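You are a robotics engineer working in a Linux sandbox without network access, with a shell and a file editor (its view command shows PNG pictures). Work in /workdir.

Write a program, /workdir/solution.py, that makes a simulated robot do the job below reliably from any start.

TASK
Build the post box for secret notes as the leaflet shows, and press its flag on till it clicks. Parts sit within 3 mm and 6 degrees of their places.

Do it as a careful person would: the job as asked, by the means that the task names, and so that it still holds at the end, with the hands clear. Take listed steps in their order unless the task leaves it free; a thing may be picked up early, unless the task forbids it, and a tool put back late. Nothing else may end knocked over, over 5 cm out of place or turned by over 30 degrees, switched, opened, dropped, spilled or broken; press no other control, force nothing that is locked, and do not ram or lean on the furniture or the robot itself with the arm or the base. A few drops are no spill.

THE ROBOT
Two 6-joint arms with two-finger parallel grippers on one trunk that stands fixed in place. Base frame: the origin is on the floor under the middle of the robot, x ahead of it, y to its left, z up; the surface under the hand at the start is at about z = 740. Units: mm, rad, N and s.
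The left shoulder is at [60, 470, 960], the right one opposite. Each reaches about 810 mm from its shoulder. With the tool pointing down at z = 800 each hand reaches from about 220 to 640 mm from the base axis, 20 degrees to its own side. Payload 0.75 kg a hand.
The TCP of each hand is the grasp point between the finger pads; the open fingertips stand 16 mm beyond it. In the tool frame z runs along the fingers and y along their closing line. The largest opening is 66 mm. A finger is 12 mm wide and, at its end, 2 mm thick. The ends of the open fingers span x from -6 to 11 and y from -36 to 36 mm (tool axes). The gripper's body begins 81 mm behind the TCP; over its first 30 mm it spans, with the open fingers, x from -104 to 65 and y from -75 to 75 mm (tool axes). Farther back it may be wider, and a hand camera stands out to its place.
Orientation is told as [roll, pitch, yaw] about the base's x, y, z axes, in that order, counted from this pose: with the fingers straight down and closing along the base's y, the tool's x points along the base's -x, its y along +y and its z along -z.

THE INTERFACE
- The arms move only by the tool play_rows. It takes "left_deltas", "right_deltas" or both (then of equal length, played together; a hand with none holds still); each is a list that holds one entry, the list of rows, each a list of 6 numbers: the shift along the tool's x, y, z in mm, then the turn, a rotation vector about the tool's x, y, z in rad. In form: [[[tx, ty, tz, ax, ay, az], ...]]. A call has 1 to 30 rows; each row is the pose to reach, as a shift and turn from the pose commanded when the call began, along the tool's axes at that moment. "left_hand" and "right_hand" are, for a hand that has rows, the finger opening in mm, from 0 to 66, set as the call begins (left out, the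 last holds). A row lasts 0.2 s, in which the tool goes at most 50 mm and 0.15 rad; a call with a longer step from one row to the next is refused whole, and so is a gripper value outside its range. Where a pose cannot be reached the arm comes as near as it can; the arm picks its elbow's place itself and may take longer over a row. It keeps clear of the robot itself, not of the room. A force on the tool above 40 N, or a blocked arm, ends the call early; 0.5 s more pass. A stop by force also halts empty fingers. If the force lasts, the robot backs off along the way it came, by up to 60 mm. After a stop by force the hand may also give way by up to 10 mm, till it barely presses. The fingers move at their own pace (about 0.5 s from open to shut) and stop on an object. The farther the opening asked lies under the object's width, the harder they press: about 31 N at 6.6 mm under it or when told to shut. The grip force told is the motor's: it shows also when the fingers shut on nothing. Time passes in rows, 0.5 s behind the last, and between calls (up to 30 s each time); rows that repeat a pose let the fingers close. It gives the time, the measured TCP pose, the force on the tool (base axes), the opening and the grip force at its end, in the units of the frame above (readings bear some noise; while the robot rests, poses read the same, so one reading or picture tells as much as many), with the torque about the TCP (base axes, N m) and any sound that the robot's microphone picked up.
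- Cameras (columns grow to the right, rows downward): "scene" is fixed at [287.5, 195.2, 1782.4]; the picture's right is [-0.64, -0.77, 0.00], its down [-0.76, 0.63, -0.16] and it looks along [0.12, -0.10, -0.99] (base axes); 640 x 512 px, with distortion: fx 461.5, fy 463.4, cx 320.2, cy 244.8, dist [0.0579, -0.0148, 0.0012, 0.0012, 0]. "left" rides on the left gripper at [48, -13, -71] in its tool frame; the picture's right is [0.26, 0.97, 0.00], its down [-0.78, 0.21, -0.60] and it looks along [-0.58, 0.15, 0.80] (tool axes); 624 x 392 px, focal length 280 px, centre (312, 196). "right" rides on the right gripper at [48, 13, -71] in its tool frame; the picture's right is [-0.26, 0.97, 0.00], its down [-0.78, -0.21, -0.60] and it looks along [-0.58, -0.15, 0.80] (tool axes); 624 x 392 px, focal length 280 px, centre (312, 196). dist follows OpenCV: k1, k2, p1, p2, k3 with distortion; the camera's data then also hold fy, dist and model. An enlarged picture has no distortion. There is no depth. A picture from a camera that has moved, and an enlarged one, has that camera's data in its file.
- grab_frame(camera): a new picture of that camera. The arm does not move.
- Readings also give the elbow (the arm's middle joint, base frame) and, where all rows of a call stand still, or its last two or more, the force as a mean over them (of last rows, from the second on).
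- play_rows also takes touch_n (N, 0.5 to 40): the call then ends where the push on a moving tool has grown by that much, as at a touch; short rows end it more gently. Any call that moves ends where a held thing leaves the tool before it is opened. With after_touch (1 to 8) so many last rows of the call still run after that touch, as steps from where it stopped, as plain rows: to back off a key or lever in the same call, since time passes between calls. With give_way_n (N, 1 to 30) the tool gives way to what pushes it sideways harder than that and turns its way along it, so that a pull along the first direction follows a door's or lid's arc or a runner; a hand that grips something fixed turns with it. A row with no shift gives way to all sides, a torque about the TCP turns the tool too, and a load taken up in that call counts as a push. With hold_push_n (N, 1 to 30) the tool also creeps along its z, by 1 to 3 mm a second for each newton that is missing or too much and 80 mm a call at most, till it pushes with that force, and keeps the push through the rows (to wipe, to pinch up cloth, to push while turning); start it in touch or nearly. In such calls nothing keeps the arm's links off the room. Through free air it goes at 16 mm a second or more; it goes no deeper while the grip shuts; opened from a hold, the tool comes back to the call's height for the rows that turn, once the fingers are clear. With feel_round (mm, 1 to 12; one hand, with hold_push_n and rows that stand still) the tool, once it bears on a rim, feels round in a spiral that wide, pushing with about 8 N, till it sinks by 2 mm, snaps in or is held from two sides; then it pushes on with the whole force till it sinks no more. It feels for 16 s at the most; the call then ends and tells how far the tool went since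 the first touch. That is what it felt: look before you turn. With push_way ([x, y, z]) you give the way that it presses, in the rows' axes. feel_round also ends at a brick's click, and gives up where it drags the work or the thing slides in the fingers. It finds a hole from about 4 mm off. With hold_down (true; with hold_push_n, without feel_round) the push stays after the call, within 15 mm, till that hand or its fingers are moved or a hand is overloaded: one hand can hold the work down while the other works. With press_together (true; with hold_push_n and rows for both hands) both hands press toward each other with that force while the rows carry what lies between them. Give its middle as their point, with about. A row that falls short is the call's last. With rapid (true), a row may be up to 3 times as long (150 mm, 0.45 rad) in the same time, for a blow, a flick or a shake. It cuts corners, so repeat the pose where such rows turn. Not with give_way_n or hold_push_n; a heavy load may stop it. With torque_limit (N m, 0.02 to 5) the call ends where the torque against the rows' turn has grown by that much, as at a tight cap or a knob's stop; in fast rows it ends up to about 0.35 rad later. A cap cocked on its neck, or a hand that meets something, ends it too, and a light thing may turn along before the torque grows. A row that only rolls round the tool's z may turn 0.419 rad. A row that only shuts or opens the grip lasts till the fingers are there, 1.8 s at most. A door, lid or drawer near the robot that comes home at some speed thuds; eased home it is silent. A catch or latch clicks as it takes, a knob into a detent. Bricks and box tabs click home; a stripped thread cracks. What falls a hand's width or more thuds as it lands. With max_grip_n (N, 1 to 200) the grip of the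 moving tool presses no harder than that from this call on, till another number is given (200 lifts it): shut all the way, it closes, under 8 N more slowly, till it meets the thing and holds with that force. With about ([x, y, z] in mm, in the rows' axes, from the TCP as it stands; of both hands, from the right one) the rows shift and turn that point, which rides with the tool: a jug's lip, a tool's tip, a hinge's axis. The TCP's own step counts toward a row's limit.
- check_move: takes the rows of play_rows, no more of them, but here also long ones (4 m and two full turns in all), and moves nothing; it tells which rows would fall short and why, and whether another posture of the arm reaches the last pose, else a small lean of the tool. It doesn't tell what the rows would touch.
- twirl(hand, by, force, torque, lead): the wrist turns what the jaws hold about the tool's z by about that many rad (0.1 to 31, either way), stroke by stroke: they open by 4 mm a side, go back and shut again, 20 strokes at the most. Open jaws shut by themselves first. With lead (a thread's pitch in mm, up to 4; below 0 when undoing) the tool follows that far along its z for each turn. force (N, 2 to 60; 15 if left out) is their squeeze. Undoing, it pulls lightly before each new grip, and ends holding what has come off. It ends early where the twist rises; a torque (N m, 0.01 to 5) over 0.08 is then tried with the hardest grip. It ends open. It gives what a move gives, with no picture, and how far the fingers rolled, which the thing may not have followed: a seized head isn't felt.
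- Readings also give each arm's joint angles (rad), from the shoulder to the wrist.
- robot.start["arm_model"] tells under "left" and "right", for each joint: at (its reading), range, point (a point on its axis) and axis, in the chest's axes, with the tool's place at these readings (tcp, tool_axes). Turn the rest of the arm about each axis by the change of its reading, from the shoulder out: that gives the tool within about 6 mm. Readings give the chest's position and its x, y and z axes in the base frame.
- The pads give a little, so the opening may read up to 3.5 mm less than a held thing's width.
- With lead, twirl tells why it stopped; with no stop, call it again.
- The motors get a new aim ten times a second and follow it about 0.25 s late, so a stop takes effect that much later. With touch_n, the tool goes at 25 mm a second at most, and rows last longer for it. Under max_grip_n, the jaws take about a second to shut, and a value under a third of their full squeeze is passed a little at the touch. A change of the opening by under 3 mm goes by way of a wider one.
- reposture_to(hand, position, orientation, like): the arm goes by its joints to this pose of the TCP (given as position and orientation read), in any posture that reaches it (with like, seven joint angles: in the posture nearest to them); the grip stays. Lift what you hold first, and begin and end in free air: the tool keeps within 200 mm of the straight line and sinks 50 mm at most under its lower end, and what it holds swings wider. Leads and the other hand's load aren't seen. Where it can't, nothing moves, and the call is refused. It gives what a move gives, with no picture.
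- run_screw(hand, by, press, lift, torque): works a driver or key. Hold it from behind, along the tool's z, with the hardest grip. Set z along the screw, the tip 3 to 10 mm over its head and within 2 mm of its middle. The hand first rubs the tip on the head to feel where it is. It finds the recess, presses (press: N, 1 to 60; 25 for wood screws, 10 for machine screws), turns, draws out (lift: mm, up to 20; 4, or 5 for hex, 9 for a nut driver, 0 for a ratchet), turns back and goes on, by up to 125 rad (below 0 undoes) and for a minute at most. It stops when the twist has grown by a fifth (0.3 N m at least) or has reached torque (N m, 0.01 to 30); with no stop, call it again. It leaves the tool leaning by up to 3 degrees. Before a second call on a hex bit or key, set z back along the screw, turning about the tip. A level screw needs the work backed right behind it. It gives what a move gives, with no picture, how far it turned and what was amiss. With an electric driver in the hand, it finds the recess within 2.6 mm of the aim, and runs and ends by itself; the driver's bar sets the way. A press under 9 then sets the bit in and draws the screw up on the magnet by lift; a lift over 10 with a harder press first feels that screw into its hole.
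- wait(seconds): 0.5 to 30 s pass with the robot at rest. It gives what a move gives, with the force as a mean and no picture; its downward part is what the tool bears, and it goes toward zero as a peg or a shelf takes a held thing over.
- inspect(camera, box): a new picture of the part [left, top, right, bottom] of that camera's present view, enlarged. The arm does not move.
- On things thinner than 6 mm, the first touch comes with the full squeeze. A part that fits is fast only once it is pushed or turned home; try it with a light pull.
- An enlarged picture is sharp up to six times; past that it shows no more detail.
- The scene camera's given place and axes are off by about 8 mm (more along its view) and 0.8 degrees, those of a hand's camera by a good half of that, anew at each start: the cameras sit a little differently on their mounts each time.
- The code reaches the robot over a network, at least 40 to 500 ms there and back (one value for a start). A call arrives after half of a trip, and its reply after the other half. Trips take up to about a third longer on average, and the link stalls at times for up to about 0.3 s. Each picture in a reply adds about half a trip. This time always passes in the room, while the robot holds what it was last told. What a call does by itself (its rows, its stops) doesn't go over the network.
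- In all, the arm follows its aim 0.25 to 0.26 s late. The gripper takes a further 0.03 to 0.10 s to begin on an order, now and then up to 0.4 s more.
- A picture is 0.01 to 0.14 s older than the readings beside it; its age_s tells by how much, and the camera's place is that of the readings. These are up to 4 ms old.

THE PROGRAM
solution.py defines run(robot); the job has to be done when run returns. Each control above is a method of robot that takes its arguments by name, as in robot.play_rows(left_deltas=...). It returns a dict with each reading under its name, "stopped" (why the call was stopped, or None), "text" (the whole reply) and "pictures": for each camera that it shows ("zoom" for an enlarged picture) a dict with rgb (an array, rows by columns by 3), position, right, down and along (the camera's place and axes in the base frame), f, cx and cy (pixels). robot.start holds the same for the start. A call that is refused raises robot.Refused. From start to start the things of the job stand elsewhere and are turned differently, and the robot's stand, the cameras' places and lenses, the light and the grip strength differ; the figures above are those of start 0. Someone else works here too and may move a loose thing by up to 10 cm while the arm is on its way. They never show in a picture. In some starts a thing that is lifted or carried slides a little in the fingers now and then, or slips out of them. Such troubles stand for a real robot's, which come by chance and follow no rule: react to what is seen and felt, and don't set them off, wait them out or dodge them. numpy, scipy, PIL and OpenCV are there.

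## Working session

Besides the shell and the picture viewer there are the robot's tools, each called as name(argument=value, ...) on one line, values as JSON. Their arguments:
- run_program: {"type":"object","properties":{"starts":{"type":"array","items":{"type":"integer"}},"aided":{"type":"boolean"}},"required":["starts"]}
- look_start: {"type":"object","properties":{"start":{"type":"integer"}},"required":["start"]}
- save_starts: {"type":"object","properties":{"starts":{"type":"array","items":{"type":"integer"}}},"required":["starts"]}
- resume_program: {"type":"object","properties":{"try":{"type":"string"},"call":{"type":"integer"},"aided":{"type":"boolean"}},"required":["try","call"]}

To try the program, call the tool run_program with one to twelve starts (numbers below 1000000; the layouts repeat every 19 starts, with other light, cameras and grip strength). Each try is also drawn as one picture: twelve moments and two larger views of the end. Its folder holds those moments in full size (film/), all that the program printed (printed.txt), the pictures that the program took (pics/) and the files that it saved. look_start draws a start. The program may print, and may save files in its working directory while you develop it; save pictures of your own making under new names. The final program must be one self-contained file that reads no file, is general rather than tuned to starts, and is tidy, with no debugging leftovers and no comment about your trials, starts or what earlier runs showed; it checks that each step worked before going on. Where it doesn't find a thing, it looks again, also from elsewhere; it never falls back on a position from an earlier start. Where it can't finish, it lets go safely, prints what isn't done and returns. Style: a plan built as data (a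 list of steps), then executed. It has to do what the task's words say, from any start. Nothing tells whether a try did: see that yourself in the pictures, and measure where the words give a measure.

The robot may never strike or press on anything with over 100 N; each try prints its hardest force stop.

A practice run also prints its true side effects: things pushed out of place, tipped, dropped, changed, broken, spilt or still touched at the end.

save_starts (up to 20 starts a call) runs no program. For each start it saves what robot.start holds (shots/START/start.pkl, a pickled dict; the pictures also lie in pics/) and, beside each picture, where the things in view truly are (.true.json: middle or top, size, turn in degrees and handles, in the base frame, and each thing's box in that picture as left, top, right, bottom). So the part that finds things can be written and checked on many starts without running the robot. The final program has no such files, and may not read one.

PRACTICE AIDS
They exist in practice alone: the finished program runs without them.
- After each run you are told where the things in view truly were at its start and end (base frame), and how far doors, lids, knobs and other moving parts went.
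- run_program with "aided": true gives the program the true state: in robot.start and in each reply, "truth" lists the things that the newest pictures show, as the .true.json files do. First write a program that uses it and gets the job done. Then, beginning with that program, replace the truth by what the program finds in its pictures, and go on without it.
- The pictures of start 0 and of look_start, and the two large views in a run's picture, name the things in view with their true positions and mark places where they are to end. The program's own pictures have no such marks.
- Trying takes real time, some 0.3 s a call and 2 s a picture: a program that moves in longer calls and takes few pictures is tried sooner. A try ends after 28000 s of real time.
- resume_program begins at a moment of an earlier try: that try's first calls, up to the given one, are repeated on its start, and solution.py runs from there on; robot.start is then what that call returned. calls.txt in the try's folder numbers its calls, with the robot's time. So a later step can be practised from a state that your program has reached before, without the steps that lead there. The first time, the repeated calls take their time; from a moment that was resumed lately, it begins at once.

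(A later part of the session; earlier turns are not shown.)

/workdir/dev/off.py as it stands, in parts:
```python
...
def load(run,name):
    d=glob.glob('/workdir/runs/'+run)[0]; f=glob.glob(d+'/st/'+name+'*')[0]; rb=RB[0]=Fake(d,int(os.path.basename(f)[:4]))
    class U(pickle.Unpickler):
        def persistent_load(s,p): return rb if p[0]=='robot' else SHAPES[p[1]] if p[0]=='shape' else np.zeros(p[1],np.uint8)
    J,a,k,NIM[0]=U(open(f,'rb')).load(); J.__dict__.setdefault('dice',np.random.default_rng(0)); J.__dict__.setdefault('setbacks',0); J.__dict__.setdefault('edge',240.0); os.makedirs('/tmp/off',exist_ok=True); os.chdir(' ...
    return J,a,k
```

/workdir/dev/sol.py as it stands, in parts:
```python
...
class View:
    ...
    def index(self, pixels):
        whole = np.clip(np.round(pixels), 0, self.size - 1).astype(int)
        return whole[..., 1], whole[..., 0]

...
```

View /workdir/a.png

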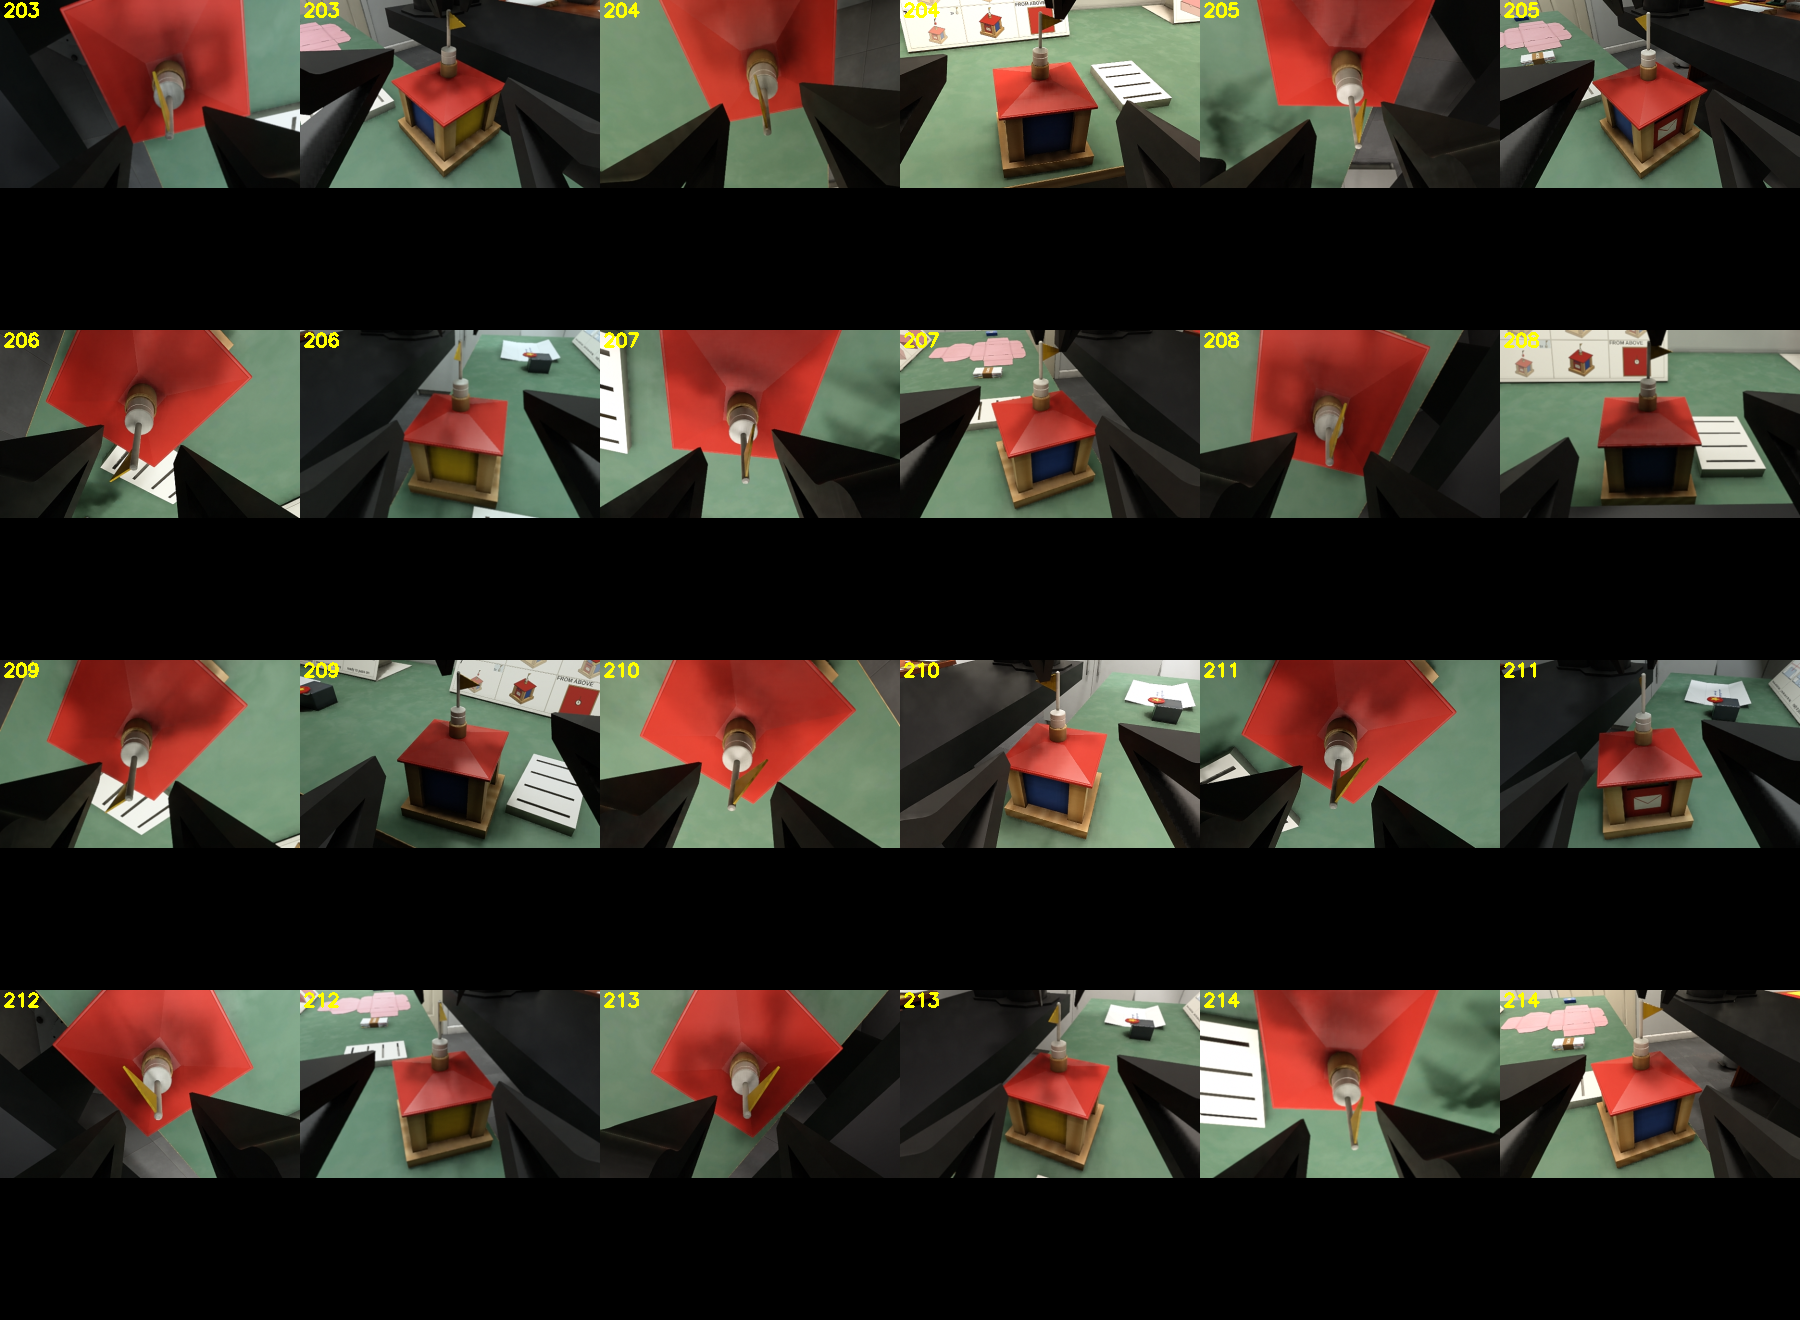

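run_program(starts=[215,216,217,218,219,220,221])

```text
start 215: the program ran to its end; ended at 1652 s after 621 calls; force stops 0; side effects: none; picture: runs/049_start215/film.png
truly, at the start (base frame, mm): post box base middle [423.0, 9.0, 750.0], turned 179.0 degrees; grooved post middle [280.0, 26.0, 785.0], turned -100.0 degrees; grooved post middle [384.0, 227.0, 785.0], turned -19.0 degrees; grooved post middle [504.0, 114.0, 785.0], turned -60.0 degrees; grooved post middle [349.0, 117.0, 785.0], turned 174.0 degrees; slotted wall middle [328.0, -205.0, 783.0], turned -90.0 degrees; plywood wall middle [404.0, -205.0, 783.0], turned -90.0 degrees; plywood wall middle [366.0, -205.0, 783.0], turned -90.0 degrees; plywood wall middle [442.0, -205.0, 783.0], turned -90.0 degrees; post box roof middle [488.0, 228.0, 765.0], turned 158.0 degrees; flag middle [297.0, -68.0, 769.0], turned 143.0 degrees; stick-on wax seal middle [412.0, 405.0, 787.0], turned -90.0 degrees; seal holder middle [443.0, 405.0, 762.0], turned -90.0 degrees; note bundle middle [395.0, -445.0, 748.0], turned -6.0 degrees
truly, at the end (base frame, mm): post box base middle [309.0, 23.0, 750.0], turned -156.0 degrees; grooved post middle [331.0, 79.0, 791.0], turned -156.0 degrees; grooved post middle [365.0, 2.0, 791.0], turned 114.0 degrees; grooved post middle [253.0, 45.0, 791.0], turned -66.0 degrees; grooved post middle [288.0, -32.0, 791.0], turned 24.0 degrees; plywood wall middle [347.0, 41.0, 797.0], turned 114.0 degrees; plywood wall middle [293.0, 62.0, 797.0], turned 24.0 degrees; plywood wall middle [327.0, -15.0, 797.0], turned 24.0 degrees; post box roof middle [310.0, 23.0, 855.0], turned 114.0 degrees; flag middle [317.0, 26.0, 902.0], turned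 -67.0 degrees; stick-on wax seal middle [412.0, 405.0, 787.0], turned -90.0 degrees; creased sheet right corner middle [342.0, 513.0, 751.0], turned to -16.0 degrees (shut -180.0, open 0.0); note bundle middle [395.0, -445.0, 748.0], turned -6.0 degrees; pink mailer left inner wall middle [363.0, -554.0, 741.0], turned to 0.0 degrees (shut 90.0, open 0.0); seal holder middle [443.0, 405.0, 762.0], turned -90.0 degrees; pink mailer left wall top middle [363.0, -585.0, 741.0], turned to 0.0 degrees (shut 90.0, open 0.0)
truly, parts that move: creased sheet right corner turns from -180 (shut) to 0 (open) degrees: -16 at the start, -16 to -16 on the way, -16 at the end; creased sheet front flap turns from 180 (shut) to 0 (open) degrees: 17.9 at the start, 17.9 to 17.9 on the way, 17.9 at the end; pink mailer left inner wall turns from 90 (shut) to 0 (open) degrees: 0 at the start, 0 to 0 on the way, 0 at the end; pink mailer left wall top turns from 90 (shut) to 0 (open) degrees: 0 at the start, 0 to 0 on the way, 0 at the end; pink mailer left outer wall turns from 90 (shut) to 0 (open) degrees: -0 at the start, -0 to -0 on the way, -0 at the end; pink mailer left back ear turns from 90 (shut) to 0 (open) degrees: 0 at the start, 0 to 0 on the way, 0 at the end
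The post box is built.

start 216: the program ran to its end; ended at 1248 s after 518 calls; force stops 0; side effects: none; picture: runs/049_start216/film.png
truly, at the start (base frame, mm): post box base middle [480.0, 84.0, 750.0], turned 31.0 degrees; grooved post middle [302.0, 252.0, 785.0], turned -86.0 degrees; grooved post middle [400.0, 379.0, 785.0], turned -12.0 degrees; grooved post middle [361.0, 249.0, 785.0], turned -114.0 degrees; grooved post middle [423.0, 326.0, 785.0], turned -147.0 degrees; slotted wall middle [378.0, -55.0, 783.0], turned -90.0 degrees; plywood wall middle [454.0, -55.0, 783.0], turned -90.0 degrees; plywood wall middle [416.0, -55.0, 783.0], turned -90.0 degrees; plywood wall middle [492.0, -55.0, 783.0], turned -90.0 degrees; post box roof middle [550.0, 320.0, 765.0], turned -138.0 degrees; flag middle [548.0, -160.0, 769.0], turned 168.0 degrees; stick-on wax seal middle [462.0, 555.0, 787.0], turned -90.0 degrees; note bundle middle [445.0, -295.0, 748.0], turned -6.0 degrees; seal holder middle [493.0, 555.0, 762.0], turned -90.0 degrees
truly, at the end (base frame, mm): post box base middle [335.0, 75.0, 750.0], turned 1.0 degrees; grooved post middle [292.0, 116.0, 791.0], turned -89.0 degrees; grooved post middle [376.0, 118.0, 791.0], turned -179.0 degrees; grooved post middle [378.0, 34.0, 791.0], turned 91.0 degrees; grooved post middle [293.0, 32.0, 791.0], turned 1.0 degrees; slotted wall middle [334.0, 117.0, 797.0], turned -179.0 degrees; plywood wall middle [335.0, 33.0, 797.0], turned -179.0 degrees; plywood wall middle [377.0, 76.0, 797.0], turned -89.0 degrees; post box roof middle [335.0, 75.0, 855.0], turned 91.0 degrees; flag middle [336.0, 66.0, 902.0], turned -179.0 degrees; pink mailer left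 front ear middle [330.0, -472.0, 741.0], turned to -0.0 degrees (shut 90.0, open 0.0); stick-on wax seal middle [462.0, 555.0, 787.0], turned -90.0 degrees; pink mailer left outer wall middle [413.0, -465.0, 741.0], turned to -0.0 degrees (shut 90.0, open 0.0); pink mailer front wall middle [329.0, -580.0, 741.0], turned to 0.0 degrees (shut 90.0, open 0.0); pink mailer left wall top middle [413.0, -435.0, 741.0], turned to 0.0 degrees (shut 90.0, open 0.0); pink mailer left inner wall middle [413.0, -404.0, 741.0], turned to 0.0 degrees (shut 90.0, open 0.0)
truly, parts that move: creased sheet right corner turns from -180 (shut) to 0 (open) degrees: -16 at the start, -16 to -16 on the way, -16 at the end; creased sheet front flap turns from 180 (shut) to 0 (open) degrees: 17.9 at the start, 17.9 to 17.9 on the way, 17.9 at the end; pink mailer left front ear turns from 90 (shut) to 0 (open) degrees: -0 at the start, -0 to -0 on the way, -0 at the end; pink mailer front wall turns from 90 (shut) to 0 (open) degrees: 0 at the start, 0 to 0 on the way, 0 at the end; pink mailer left outer wall turns from 90 (shut) to 0 (open) degrees: -0 at the start, -0 to -0 on the way, -0 at the end; pink mailer left wall top turns from 90 (shut) to 0 (open) degrees: 0 at the start, 0 to 0 on the way, 0 at the end; pink mailer left inner wall turns from 90 (shut) to 0 (open) degrees: 0 at the start, 0 to 0 on the way, 0 at the end; pink mailer left back ear turns from 90 (shut) to 0 (open) degrees: 0 at the start, 0 to 0 on the way, 0 at the end
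The post box is built.

start 217: the program ran to its end; ended at 1406 s after 549 calls; force stops 0; side effects: none; picture: runs/049_start217/film.png
truly, at the start (base frame, mm): post box base middle [512.0, -119.0, 750.0], turned 61.0 degrees; grooved post middle [321.0, 36.0, 785.0], turned -71.0 degrees; grooved post middle [364.0, 171.0, 785.0], turned -6.0 degrees; grooved post middle [377.0, 64.0, 785.0], turned -75.0 degrees; grooved post middle [417.0, 135.0, 785.0], turned -153.0 degrees; slotted wall middle [378.0, -255.0, 783.0], turned -90.0 degrees; plywood wall middle [454.0, -255.0, 783.0], turned -90.0 degrees; plywood wall middle [416.0, -255.0, 783.0], turned -90.0 degrees; plywood wall middle [492.0, -255.0, 783.0], turned -90.0 degrees; post box roof middle [576.0, 80.0, 765.0], turned -59.0 degrees; flag middle [310.0, -266.0, 769.0], turned -60.0 degrees; stick-on wax seal middle [462.0, 355.0, 787.0], turned -90.0 degrees; note bundle middle [445.0, -495.0, 748.0], turned -6.0 degrees; seal holder middle [493.0, 355.0, 762.0], turned -90.0 degrees
truly, at the end (base frame, mm): post box base middle [331.0, -2.0, 750.0], turned 92.0 degrees; grooved post middle [290.0, -45.0, 791.0], turned 2.0 degrees; grooved post middle [287.0, 39.0, 791.0], turned -88.0 degrees; grooved post middle [374.0, -42.0, 791.0], turned 92.0 degrees; grooved post middle [372.0, 42.0, 791.0], turned -178.0 degrees; slotted wall middle [332.0, -44.0, 797.0], turned 2.0 degrees; plywood wall middle [330.0, 40.0, 797.0], turned 2.0 degrees; plywood wall middle [373.0, 0.0, 797.0], turned 92.0 degrees; plywood wall middle [288.0, -3.0, 797.0], turned 92.0 degrees; post box roof middle [330.0, -2.0, 855.0], turned -89.0 degrees; flag middle [330.0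, 6.0, 902.0], turned 2.0 degrees; creased sheet right corner middle [392.0, 463.0, 751.0], turned to -16.0 degrees (shut -180.0, open 0.0); stick-on wax seal middle [462.0, 355.0, 787.0], turned -90.0 degrees; creased sheet front flap middle [409.0, 580.0, 750.0], turned to 17.9 degrees (shut 180.0, open 0.0); note bundle middle [445.0, -495.0, 748.0], turned -6.0 degrees; pink mailer left inner wall middle [413.0, -604.0, 741.0], turned to 0.0 degrees (shut 90.0, open 0.0)
truly, parts that move: creased sheet right corner turns from -180 (shut) to 0 (open) degrees: -16 at the start, -16 to -16 on the way, -16 at the end; creased sheet front flap turns from 180 (shut) to 0 (open) degrees: 17.9 at the start, 17.9 to 17.9 on the way, 17.9 at the end; pink mailer left inner wall turns from 90 (shut) to 0 (open) degrees: 0 at the start, 0 to 0 on the way, 0 at the end; pink mailer left wall top turns from 90 (shut) to 0 (open) degrees: 0 at the start, 0 to 0 on the way, 0 at the end; pink mailer left front ear turns from 90 (shut) to 0 (open) degrees: -0 at the start, -0 to -0 on the way, -0 at the end; pink mailer left outer wall turns from 90 (shut) to 0 (open) degrees: -0 at the start, -0 to -0 on the way, -0 at the end
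The post box is built.

start 218: the program ran to its end; ended at 1353 s after 519 calls; force stops 0; side effects: none; picture: runs/049_start218/film.png
truly, at the start (base frame, mm): post box base middle [348.0, -10.0, 750.0], turned 180.0 degrees; grooved post middle [302.0, 152.0, 785.0], turned -96.0 degrees; grooved post middle [267.0, 200.0, 785.0], turned 17.0 degrees; grooved post middle [489.0, 133.0, 785.0], turned -82.0 degrees; grooved post middle [343.0, 204.0, 785.0], turned -158.0 degrees; slotted wall middle [328.0, -155.0, 783.0], turned -90.0 degrees; plywood wall middle [404.0, -155.0, 783.0], turned -90.0 degrees; plywood wall middle [366.0, -155.0, 783.0], turned -90.0 degrees; plywood wall middle [442.0, -155.0, 783.0], turned -90.0 degrees; post box roof middle [477.0, 316.0, 765.0], turned -168.0 degrees; flag middle [507.0, 15.0, 769.0], turned -121.0 degrees; note bundle middle [395.0, -395.0, 748.0], turned -6.0 degrees; stick-on wax seal middle [412.0, 455.0, 787.0], turned -90.0 degrees; seal holder middle [443.0, 455.0, 762.0], turned -90.0 degrees; leaflet middle [704.0, -15.0, 873.0], turned -98.0 degrees; pink mailer left inner wall middle [363.0, -504.0, 741.0], turned to 0.0 degrees (shut 90.0, open 0.0)
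truly, at the end (base frame, mm): post box base middle [349.0, -10.0, 750.0], turned 179.0 degrees; grooved post middle [390.0, -53.0, 791.0], turned 89.0 degrees; grooved post middle [307.0, 33.0, 791.0], turned -91.0 degrees; grooved post middle [391.0, 32.0, 791.0], turned 179.0 degrees; grooved post middle [306.0, -51.0, 791.0], turned -1.0 degrees; slotted wall middle [348.0, -52.0, 797.0], turned -1.0 degrees; plywood wall middle [307.0, -9.0, 797.0], turned 89.0 degrees; post box roof middle [350.0, -10.0, 855.0], turned 89.0 degrees; flag middle [350.0, -2.0, 902.0], turned -1.0 degrees; stick-on wax seal middle [412.0, 455.0, 787.0], turned -90.0 degrees; pink mailer left inner wall middle [363.0, -504.0, 741.0], turned to 0.0 degrees (shut 90.0, open 0.0); pink mailer left wall top middle [363.0, -535.0, 741.0], turned to 0.0 degrees (shut 90.0, open 0.0); creased sheet right corner middle [342.0, 563.0, 751.0], turned to -16.0 degrees (shut -180.0, open 0.0); pink mailer left front ear middle [280.0, -572.0, 741.0], turned to -0.0 degrees (shut 90.0, open 0.0); note bundle middle [395.0, -395.0, 748.0], turned -6.0 degrees; pink mailer left outer wall middle [363.0, -566.0, 741.0], turned to -0.0 degrees (shut 90.0, open 0.0)
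truly, parts that move: pink mailer left inner wall turns from 90 (shut) to 0 (open) degrees: 0 at the start, 0 to 0 on the way, 0 at the end; creased sheet right corner turns from -180 (shut) to 0 (open) degrees: -16 at the start, -16 to -16 on the way, -16 at the end; creased sheet front flap turns from 180 (shut) to 0 (open) degrees: 17.9 at the start, 17.9 to 17.9 on the way, 17.9 at the end; pink mailer left wall top turns from 90 (shut) to 0 (open) degrees: 0 at the start, 0 to 0 on the way, 0 at the end; pink mailer left outer wall turns from 90 (shut) to 0 (open) degrees: -0 at the start, -0 to -0 on the way, -0 at the end; pink mailer left back ear turns from 90 (shut) to 0 (open) degrees: 0 at the start, 0 to 0 on the way, 0 at the end; pink mailer left front ear turns from 90 (shut) to 0 (open) degrees: -0 at the start, -0 to -0 on the way, -0 at the end
The post box is built.

start 219: the program ran to its end; ended at 1487 s after 651 calls; force stops 0; side effects: none; picture: runs/049_start219/film.png
truly, at the start (base frame, mm): post box base middle [561.0, 122.0, 750.0], turned -174.0 degrees; grooved post middle [317.0, 290.0, 785.0], turned -60.0 degrees; grooved post middle [381.0, 311.0, 785.0], turned 10.0 degrees; grooved post middle [303.0, 175.0, 785.0], turned -87.0 degrees; grooved post middle [439.0, 310.0, 785.0], turned 174.0 degrees; slotted wall middle [378.0, -55.0, 783.0], turned -90.0 degrees; plywood wall middle [454.0, -55.0, 783.0], turned -90.0 degrees; plywood wall middle [416.0, -55.0, 783.0], turned -90.0 degrees; plywood wall middle [492.0, -55.0, 783.0], turned -90.0 degrees; post box roof middle [578.0, 356.0, 765.0], turned 13.0 degrees; flag middle [421.0, 69.0, 769.0], turned -49.0 degrees; stick-on wax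 seal middle [462.0, 555.0, 787.0], turned -90.0 degrees; seal holder middle [493.0, 555.0, 762.0], turned -90.0 degrees; note bundle middle [445.0, -295.0, 748.0], turned -6.0 degrees; creased sheet right corner middle [392.0, 663.0, 751.0], turned to -16.0 degrees (shut -180.0, open 0.0); pink mailer left inner wall middle [413.0, -404.0, 741.0], turned to 0.0 degrees (shut 90.0, open 0.0)
truly, at the end (base frame, mm): post box base middle [324.0, 80.0, 750.0], turned 177.0 degrees; grooved post middle [280.0, 40.0, 791.0], turned -4.0 degrees; grooved post middle [364.0, 35.0, 791.0], turned 87.0 degrees; grooved post middle [285.0, 124.0, 791.0], turned -93.0 degrees; grooved post middle [369.0, 119.0, 791.0], turned 176.0 degrees; plywood wall middle [321.0, 38.0, 797.0], turned 177.0 degrees; plywood wall middle [282.0, 82.0, 797.0], turned -94.0 degrees; post box roof middle [325.0, 80.0, 855.0], turned -94.0 degrees; flag middle [324.0, 71.0, 902.0], turned 178.0 degrees; pink mailer left front ear middle [330.0, -472.0, 741.0], turned to -0.0 degrees (shut 90.0, open 0.0); stick-on wax seal middle [462.0, 555.0, 787.0], turned -90.0 degrees; pink mailer left outer wall middle [413.0, -465.0, 741.0], turned to -0.0 degrees (shut 90.0, open 0.0); pink mailer front wall middle [329.0, -580.0, 741.0], turned to 0.0 degrees (shut 90.0, open 0.0); pink mailer left wall top middle [413.0, -435.0, 741.0], turned to 0.0 degrees (shut 90.0, open 0.0); pink mailer left inner wall middle [413.0, -404.0, 741.0], turned to 0.0 degrees (shut 90.0, open 0.0); pink mailer middle [413.0, -580.0, 741.0], turned -90.0 degrees
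truly, parts that move: creased sheet right corner turns from -180 (shut) to 0 (open) degrees: -16 at the start, -16 to -16 on the way, -16 at the end; pink mailer left inner wall turns from 90 (shut) to 0 (open) degrees: 0 at the start, 0 to 0 on the way, 0 at the end; creased sheet front flap turns from 180 (shut) to 0 (open) degrees: 17.9 at the start, 17.9 to 17.9 on the way, 17.9 at the end; pink mailer left front ear turns from 90 (shut) to 0 (open) degrees: -0 at the start, -0 to -0 on the way, -0 at the end; pink mailer front wall turns from 90 (shut) to 0 (open) degrees: 0 at the start, 0 to 0 on the way, 0 at the end; pink mailer left outer wall turns from 90 (shut) to 0 (open) degrees: -0 at the start, -0 to -0 on the way, -0 at the end; pink mailer left wall top turns from 90 (shut) to 0 (open) degrees: 0 at the start, 0 to 0 on the way, 0 at the end; pink mailer left back ear turns from 90 (shut) to 0 (open) degrees: 0 at the start, 0 to 0 on the way, 0 at the end
stand the fourth post in the base: the post slipped out of the fingers
The post box is built.

start 220: the program ran to its end; ended at 1168 s after 513 calls; force stops 0; side effects: none; picture: runs/049_start220/film.png
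truly, at the start (base frame, mm): post box base middle [344.0, -35.0, 750.0], turned -2.0 degrees; grooved post middle [378.0, 74.0, 785.0], turned -107.0 degrees; grooved post middle [323.0, 142.0, 785.0], turned -20.0 degrees; grooved post middle [436.0, -39.0, 785.0], turned -94.0 degrees; grooved post middle [336.0, 93.0, 785.0], turned -148.0 degrees; slotted wall middle [378.0, -255.0, 783.0], turned -90.0 degrees; plywood wall middle [454.0, -255.0, 783.0], turned -90.0 degrees; plywood wall middle [416.0, -255.0, 783.0], turned -90.0 degrees; plywood wall middle [492.0, -255.0, 783.0], turned -90.0 degrees; post box roof middle [542.0, 74.0, 765.0], turned 94.0 degrees; flag middle [308.0, -229.0, 769.0], turned 112.0 degrees; note bundle middle [445.0, -495.0, 748.0], turned -6.0 degrees; pink mailer left inner wall middle [413.0, -604.0, 741.0], turned to 0.0 degrees (shut 90.0, open 0.0); pink mailer left wall top middle [413.0, -635.0, 741.0], turned to 0.0 degrees (shut 90.0, open 0.0)
truly, at the end (base frame, mm): post box base middle [345.0, -34.0, 750.0], turned -2.0 degrees; grooved post middle [388.0, 6.0, 791.0], turned 178.0 degrees; grooved post middle [301.0, -75.0, 791.0], turned -2.0 degrees; grooved post middle [386.0, -78.0, 791.0], turned 88.0 degrees; grooved post middle [305.0, 10.0, 791.0], turned -92.0 degrees; slotted wall middle [387.0, -36.0, 797.0], turned 88.0 degrees; plywood wall middle [303.0, -32.0, 797.0], turned 87.0 degrees; plywood wall middle [346.0, 8.0, 797.0], turned -2.0 degrees; plywood wall middle [343.0, -76.0, 797.0], turned -2.0 degrees; post box roof middle [346.0, -35.0, 855.0], turned 88.0 degrees; flag middle [337.0, -35.0, 902.0], turned 89.0 degrees; creased sheet right corner middle [392.0, 463.0, 751.0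], turned to -16.0 degrees (shut -180.0, open 0.0); stick-on wax seal middle [462.0, 355.0, 787.0], turned -90.0 degrees; creased sheet front flap middle [409.0, 580.0, 750.0], turned to 17.9 degrees (shut 180.0, open 0.0); note bundle middle [445.0, -495.0, 748.0], turned -6.0 degrees; pink mailer left inner wall middle [413.0, -604.0, 741.0], turned to 0.0 degrees (shut 90.0, open 0.0)
truly, parts that move: pink mailer left inner wall turns from 90 (shut) to 0 (open) degrees: 0 at the start, 0 to 0 on the way, 0 at the end; pink mailer left wall top turns from 90 (shut) to 0 (open) degrees: 0 at the start, 0 to 0 on the way, 0 at the end; creased sheet right corner turns from -180 (shut) to 0 (open) degrees: -16 at the start, -16 to -16 on the way, -16 at the end; creased sheet front flap turns from 180 (shut) to 0 (open) degrees: 17.9 at the start, 17.9 to 17.9 on the way, 17.9 at the end; pink mailer left front ear turns from 90 (shut) to 0 (open) degrees: -0 at the start, -0 to -0 on the way, -0 at the end; pink mailer left outer wall turns from 90 (shut) to 0 (open) degrees: -0 at the start, -0 to -0 on the way, -0 at the end
press the flag on till it clicks: no way to bring the flag to its seat
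The post box is built.

start 221: the program ran to its end; ended at 1291 s after 551 calls; force stops 0; side effects: none; picture: runs/049_start221/film.png
truly, at the start (base frame, mm): post box base middle [369.0, -93.0, 750.0], turned -124.0 degrees; grooved post middle [334.0, 29.0, 785.0], turned -100.0 degrees; grooved post middle [350.0, 160.0, 785.0], turned -5.0 degrees; grooved post middle [405.0, 60.0, 785.0], turned -85.0 degrees; grooved post middle [337.0, 110.0, 785.0], turned -174.0 degrees; slotted wall middle [378.0, -255.0, 783.0], turned -90.0 degrees; plywood wall middle [454.0, -255.0, 783.0], turned -90.0 degrees; plywood wall middle [416.0, -255.0, 783.0], turned -90.0 degrees; plywood wall middle [492.0, -255.0, 783.0], turned -90.0 degrees; post box roof middle [617.0, 146.0, 765.0], turned -81.0 degrees; flag middle [526.0, 39.0, 769.0], turned -19.0 degrees; stick-on wax seal middle [462.0, 355.0, 787.0], turned -90.0 degrees; seal holder middle [493.0, 355.0, 762.0], turned -90.0 degrees; note bundle middle [445.0, -495.0, 748.0], turned -6.0 degrees; creased sheet right corner middle [392.0, 463.0, 751.0], turned to -16.0 degrees (shut -180.0, open 0.0)
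truly, at the end (base frame, mm): post box base middle [330.0, 7.0, 750.0], turned -169.0 degrees; grooved post middle [281.0, 41.0, 791.0], turned -79.0 degrees; grooved post middle [297.0, -42.0, 791.0], turned 11.0 degrees; grooved post middle [379.0, -27.0, 791.0], turned 101.0 degrees; grooved post middle [364.0, 56.0, 791.0], turned -169.0 degrees; plywood wall middle [289.0, -1.0, 797.0], turned 101.0 degrees; post box roof middle [331.0, 7.0, 855.0], turned -79.0 degrees; flag middle [333.0, -2.0, 902.0], turned -170.0 degrees; creased sheet right corner middle [392.0, 463.0, 751.0], turned to -16.0 degrees (shut -180.0, open 0.0); note bundle middle [445.0, -495.0, 748.0], turned -6.0 degrees; stick-on wax seal middle [462.0, 355.0, 787.0], turned -90.0 degrees; creased sheet front flap middle [409.0, 580.0, 750.0], turned to 17.9 degrees (shut 180.0, open 0.0); pink mailer left inner wall middle [413.0, -604.0, 741.0], turned to 0.0 degrees (shut 90.0, open 0.0); pink mailer left wall top middle [413.0, -635.0, 741.0], turned to 0.0 degrees (shut 90.0, open 0.0); pink mailer left front ear middle [330.0, -672.0, 741.0], turned to -0.0 degrees (shut 90.0, open 0.0); seal holder middle [493.0, 355.0, 762.0], turned -90.0 degrees
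truly, parts that move: creased sheet right corner turns from -180 (shut) to 0 (open) degrees: -16 at the start, -16 to -16 on the way, -16 at the end; creased sheet front flap turns from 180 (shut) to 0 (open) degrees: 17.9 at the start, 17.9 to 17.9 on the way, 17.9 at the end; pink mailer left inner wall turns from 90 (shut) to 0 (open) degrees: 0 at the start, 0 to 0 on the way, 0 at the end; pink mailer left wall top turns from 90 (shut) to 0 (open) degrees: 0 at the start, 0 to 0 on the way, 0 at the end; pink mailer left front ear turns from 90 (shut) to 0 (open) degrees: -0 at the start, -0 to -0 on the way, -0 at the end; pink mailer left outer wall turns from 90 (shut) to 0 (open) degrees: -0 at the start, -0 to -0 on the way, -0 at the end
The post box is built.
```

```bash
cd /workdir; cmp solution.py runs/048_start203/solution.py && cmp solution.py runs/049_start221/solution.py && echo same; python - <<'E'
import glob,cv2,json,re,numpy as np
# for each try: the latest side pictures that show the open box with red, blue and yellow walls
def colours(f):
    h=cv2.cvtColor(cv2.resize(cv2.imread(f),(208,130)),cv2.COLOR_BGR2HSV).astype(int)
    H,S,V=h[...,0],h[...,1],h[...,2]
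    ok=(S>120)&(V>25)
    return ((ok&((H<7)|(H>172))).mean(),(ok&(H>100)&(H<130)).mean(),((S>170)&(V>40)&(H>20)&(H<33)).mean())
tiles=[]
for d in sorted(glob.glob('runs/04[89]_start*')):
    fs=sorted(glob.glob(d+'/pics/*_zoom.png'),key=lambda f:int(f.split('/')[-1].split('_')[0]))
    cs=[colours(f) for f in fs]
    # the roof's close-up before it is picked: first late picture that is red but has no blue or yellow
    n=len(fs); k=next(i for i in range(int(n*.6),n) if cs[i][0]>0.12 and cs[i][1]<0.002 and cs[i][2]<0.002)
    j=max(i for i in range(k) if cs[i][1]>0.002)
    for f in fs[j-1:j+1]:
        t=cv2.resize(cv2.imread(f),(312,196),interpolation=cv2.INTER_AREA)
        t=(255*(t/255)**0.7).astype(np.uint8)
        cv2.putText(t,d[-3:],(3,16),0,0.6,(0,255,255),2); tiles.append(t)
while len(tiles)%6: tiles.append(np.zeros_like(tiles[0]))
cv2.imwrite('a.png',np.vstack([np.hstack(tiles[i:i+6]) for i in range(0,len(tiles),6)]))
E
```

```text
same
```

View /workdir/a.png

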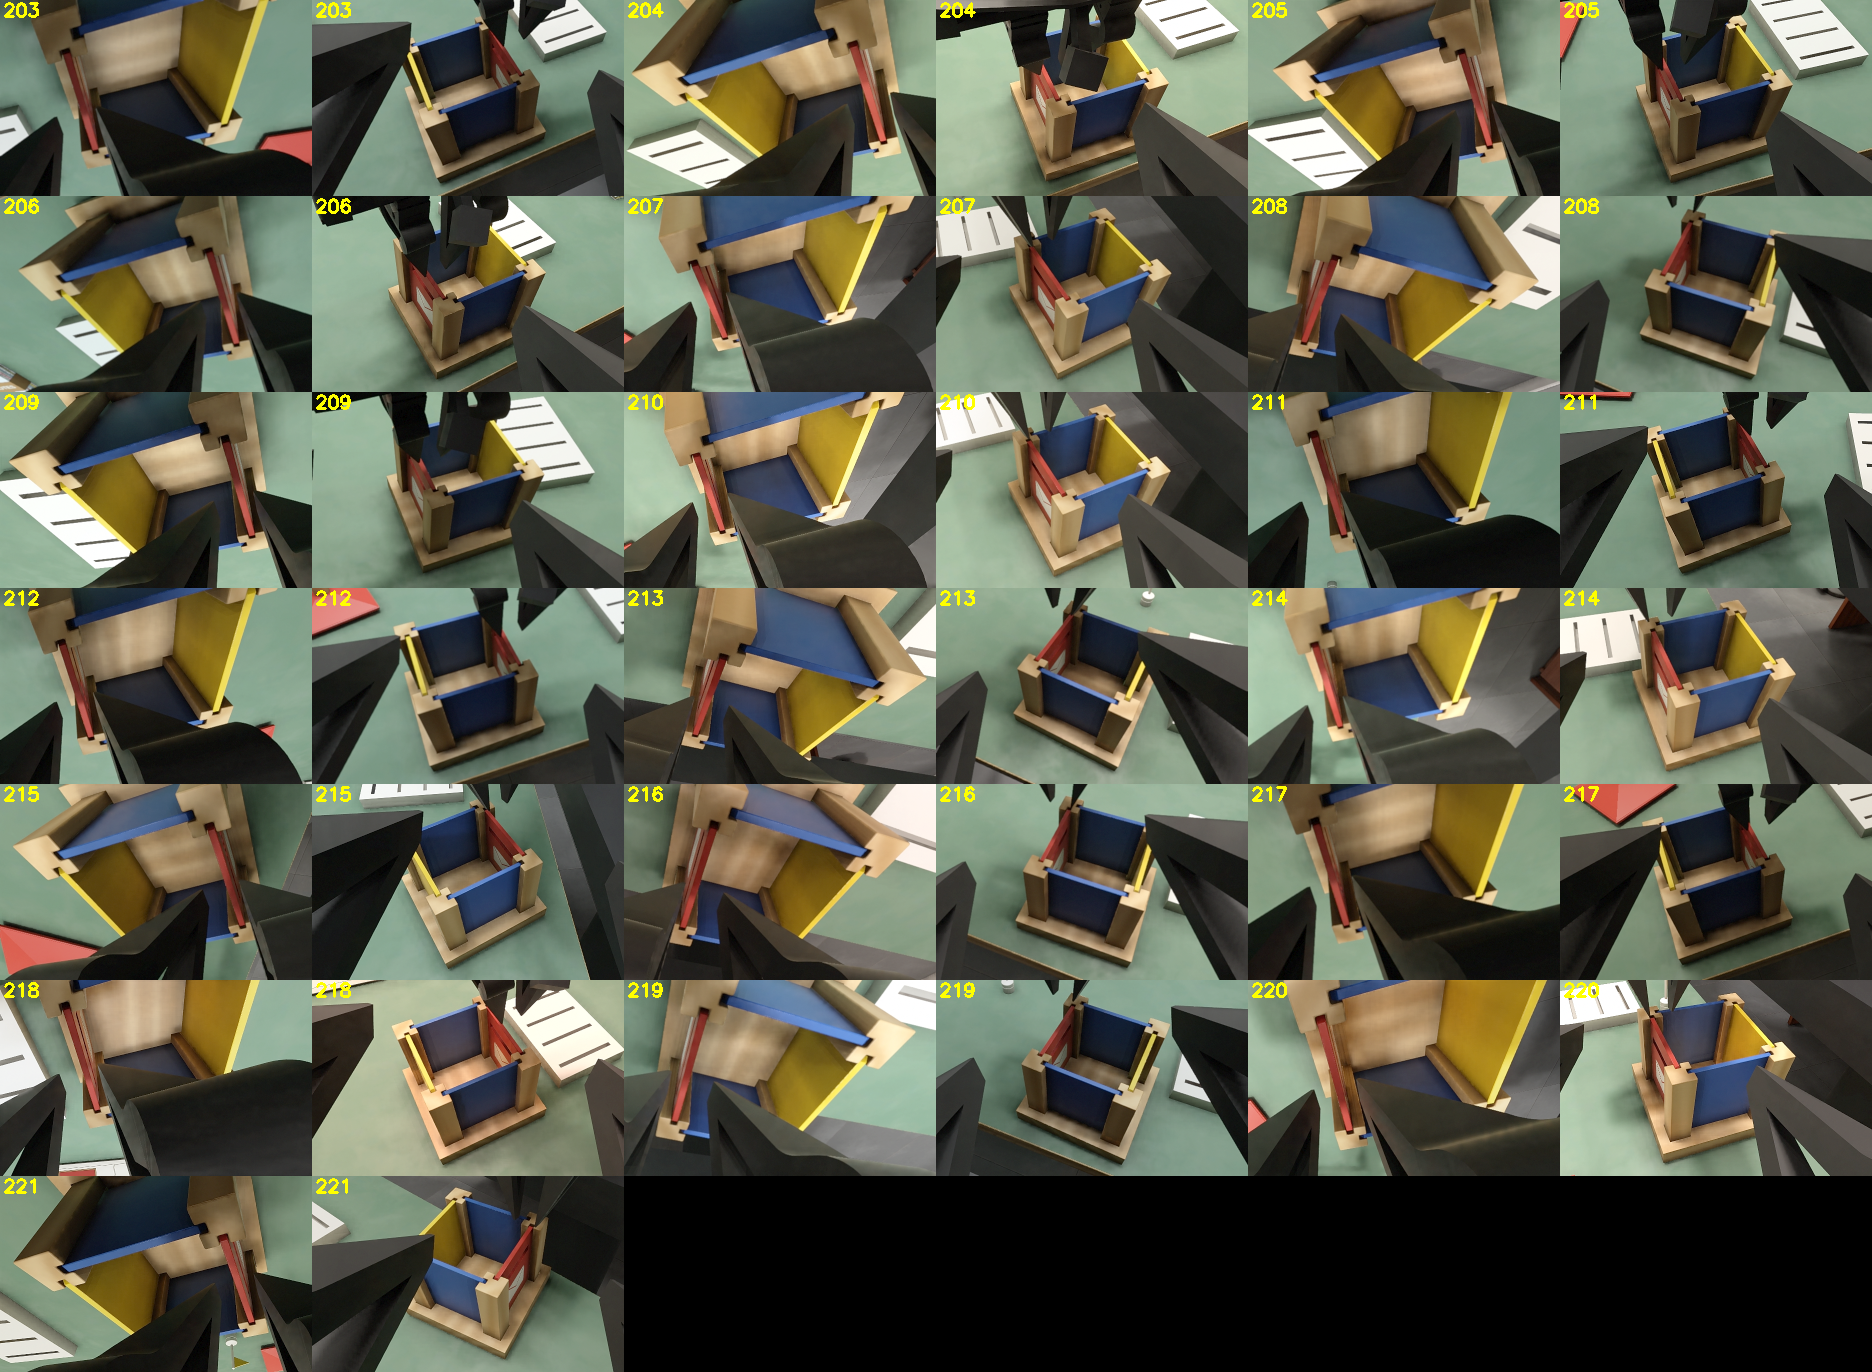

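```bash
cd /workdir; python - <<'E'
import glob,cv2,json,numpy as np
def num(f): return int(f.split('/')[-1].split('_')[0])
for d in ('runs/048_start204','runs/049_start219','runs/049_start220'):
    fs=sorted(glob.glob(d+'/pics/*_zoom.png'),key=num)
    sc=[]
    for f in fs:
        j=json.load(open(f[:-4]+'.json'))
        p=j.get('position')
        if p and p[2]>1600: sc.append(num(f))
    print(d,len(fs),num(fs[-1]),sc)
print(j)
E
```

```text
runs/048_start204 133 571 [6, 7, 8, 9, 11, 12, 13, 14, 15, 16, 18, 68, 69, 71, 72, 73, 74, 75, 76, 77, 530, 531, 532, 533]
runs/049_start219 166 707 [6, 7, 8, 9, 10, 11, 12, 14, 15, 16, 17, 18, 19, 21, 22, 23, 75, 76, 77, 79, 80, 81, 82, 83, 84, 311, 312, 313, 314, 315, 316, 317, 318, 319, 320, 321, 322]
runs/049_start220 160 566 [6, 7, 8, 9, 11, 12, 13, 14, 15, 16, 18, 19, 20, 21, 23, 30, 80, 81, 82, 83, 85, 86, 87, 88, 89, 90, 91, 92, 93, 95, 96, 97, 98, 99, 100, 102, 103, 104, 105, 106, 107, 108, 531, 532, 533, 534]
{'position': [432.4, 150.2, 977.1], 'right': [-0.9079, 0.4188, 0.0142], 'down': [0.2556, 0.5805, -0.7732], 'along': [-0.3321, -0.6983, -0.6341], 'f': 379.0, 'cx': 291.0, 'cy': 225.7, 'age_s': 0.028}
```

```bash
cd /workdir; python - <<'E'
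import glob,cv2,numpy as np
def num(f): return int(f.split('/')[-1].split('_')[0])
tiles=[]
for d,k,before,after in (('runs/048_start204',530,3,9),('runs/049_start219',311,3,15),('runs/049_start220',531,5,7)):
    fs=sorted(glob.glob(d+'/pics/*_zoom.png'),key=num); i=[num(f) for f in fs].index(k)
    for f in fs[i-before:i+after]:
        im=cv2.imread(f); s=min(300/im.shape[1],196/im.shape[0]); im=cv2.resize(im,None,fx=s,fy=s,interpolation=cv2.INTER_AREA)
        t=np.zeros((197,301,3),np.uint8); t[:im.shape[0],:im.shape[1]]=im
        cv2.putText(t,f'{d[-3:]} #{num(f)}',(3,16),0,0.55,(0,255,255),2); tiles.append(t)
cv2.imwrite('a.png',np.vstack([np.hstack(tiles[i:i+6]) for i in range(0,len(tiles),6)]))
E
```

```text
(no output)
```

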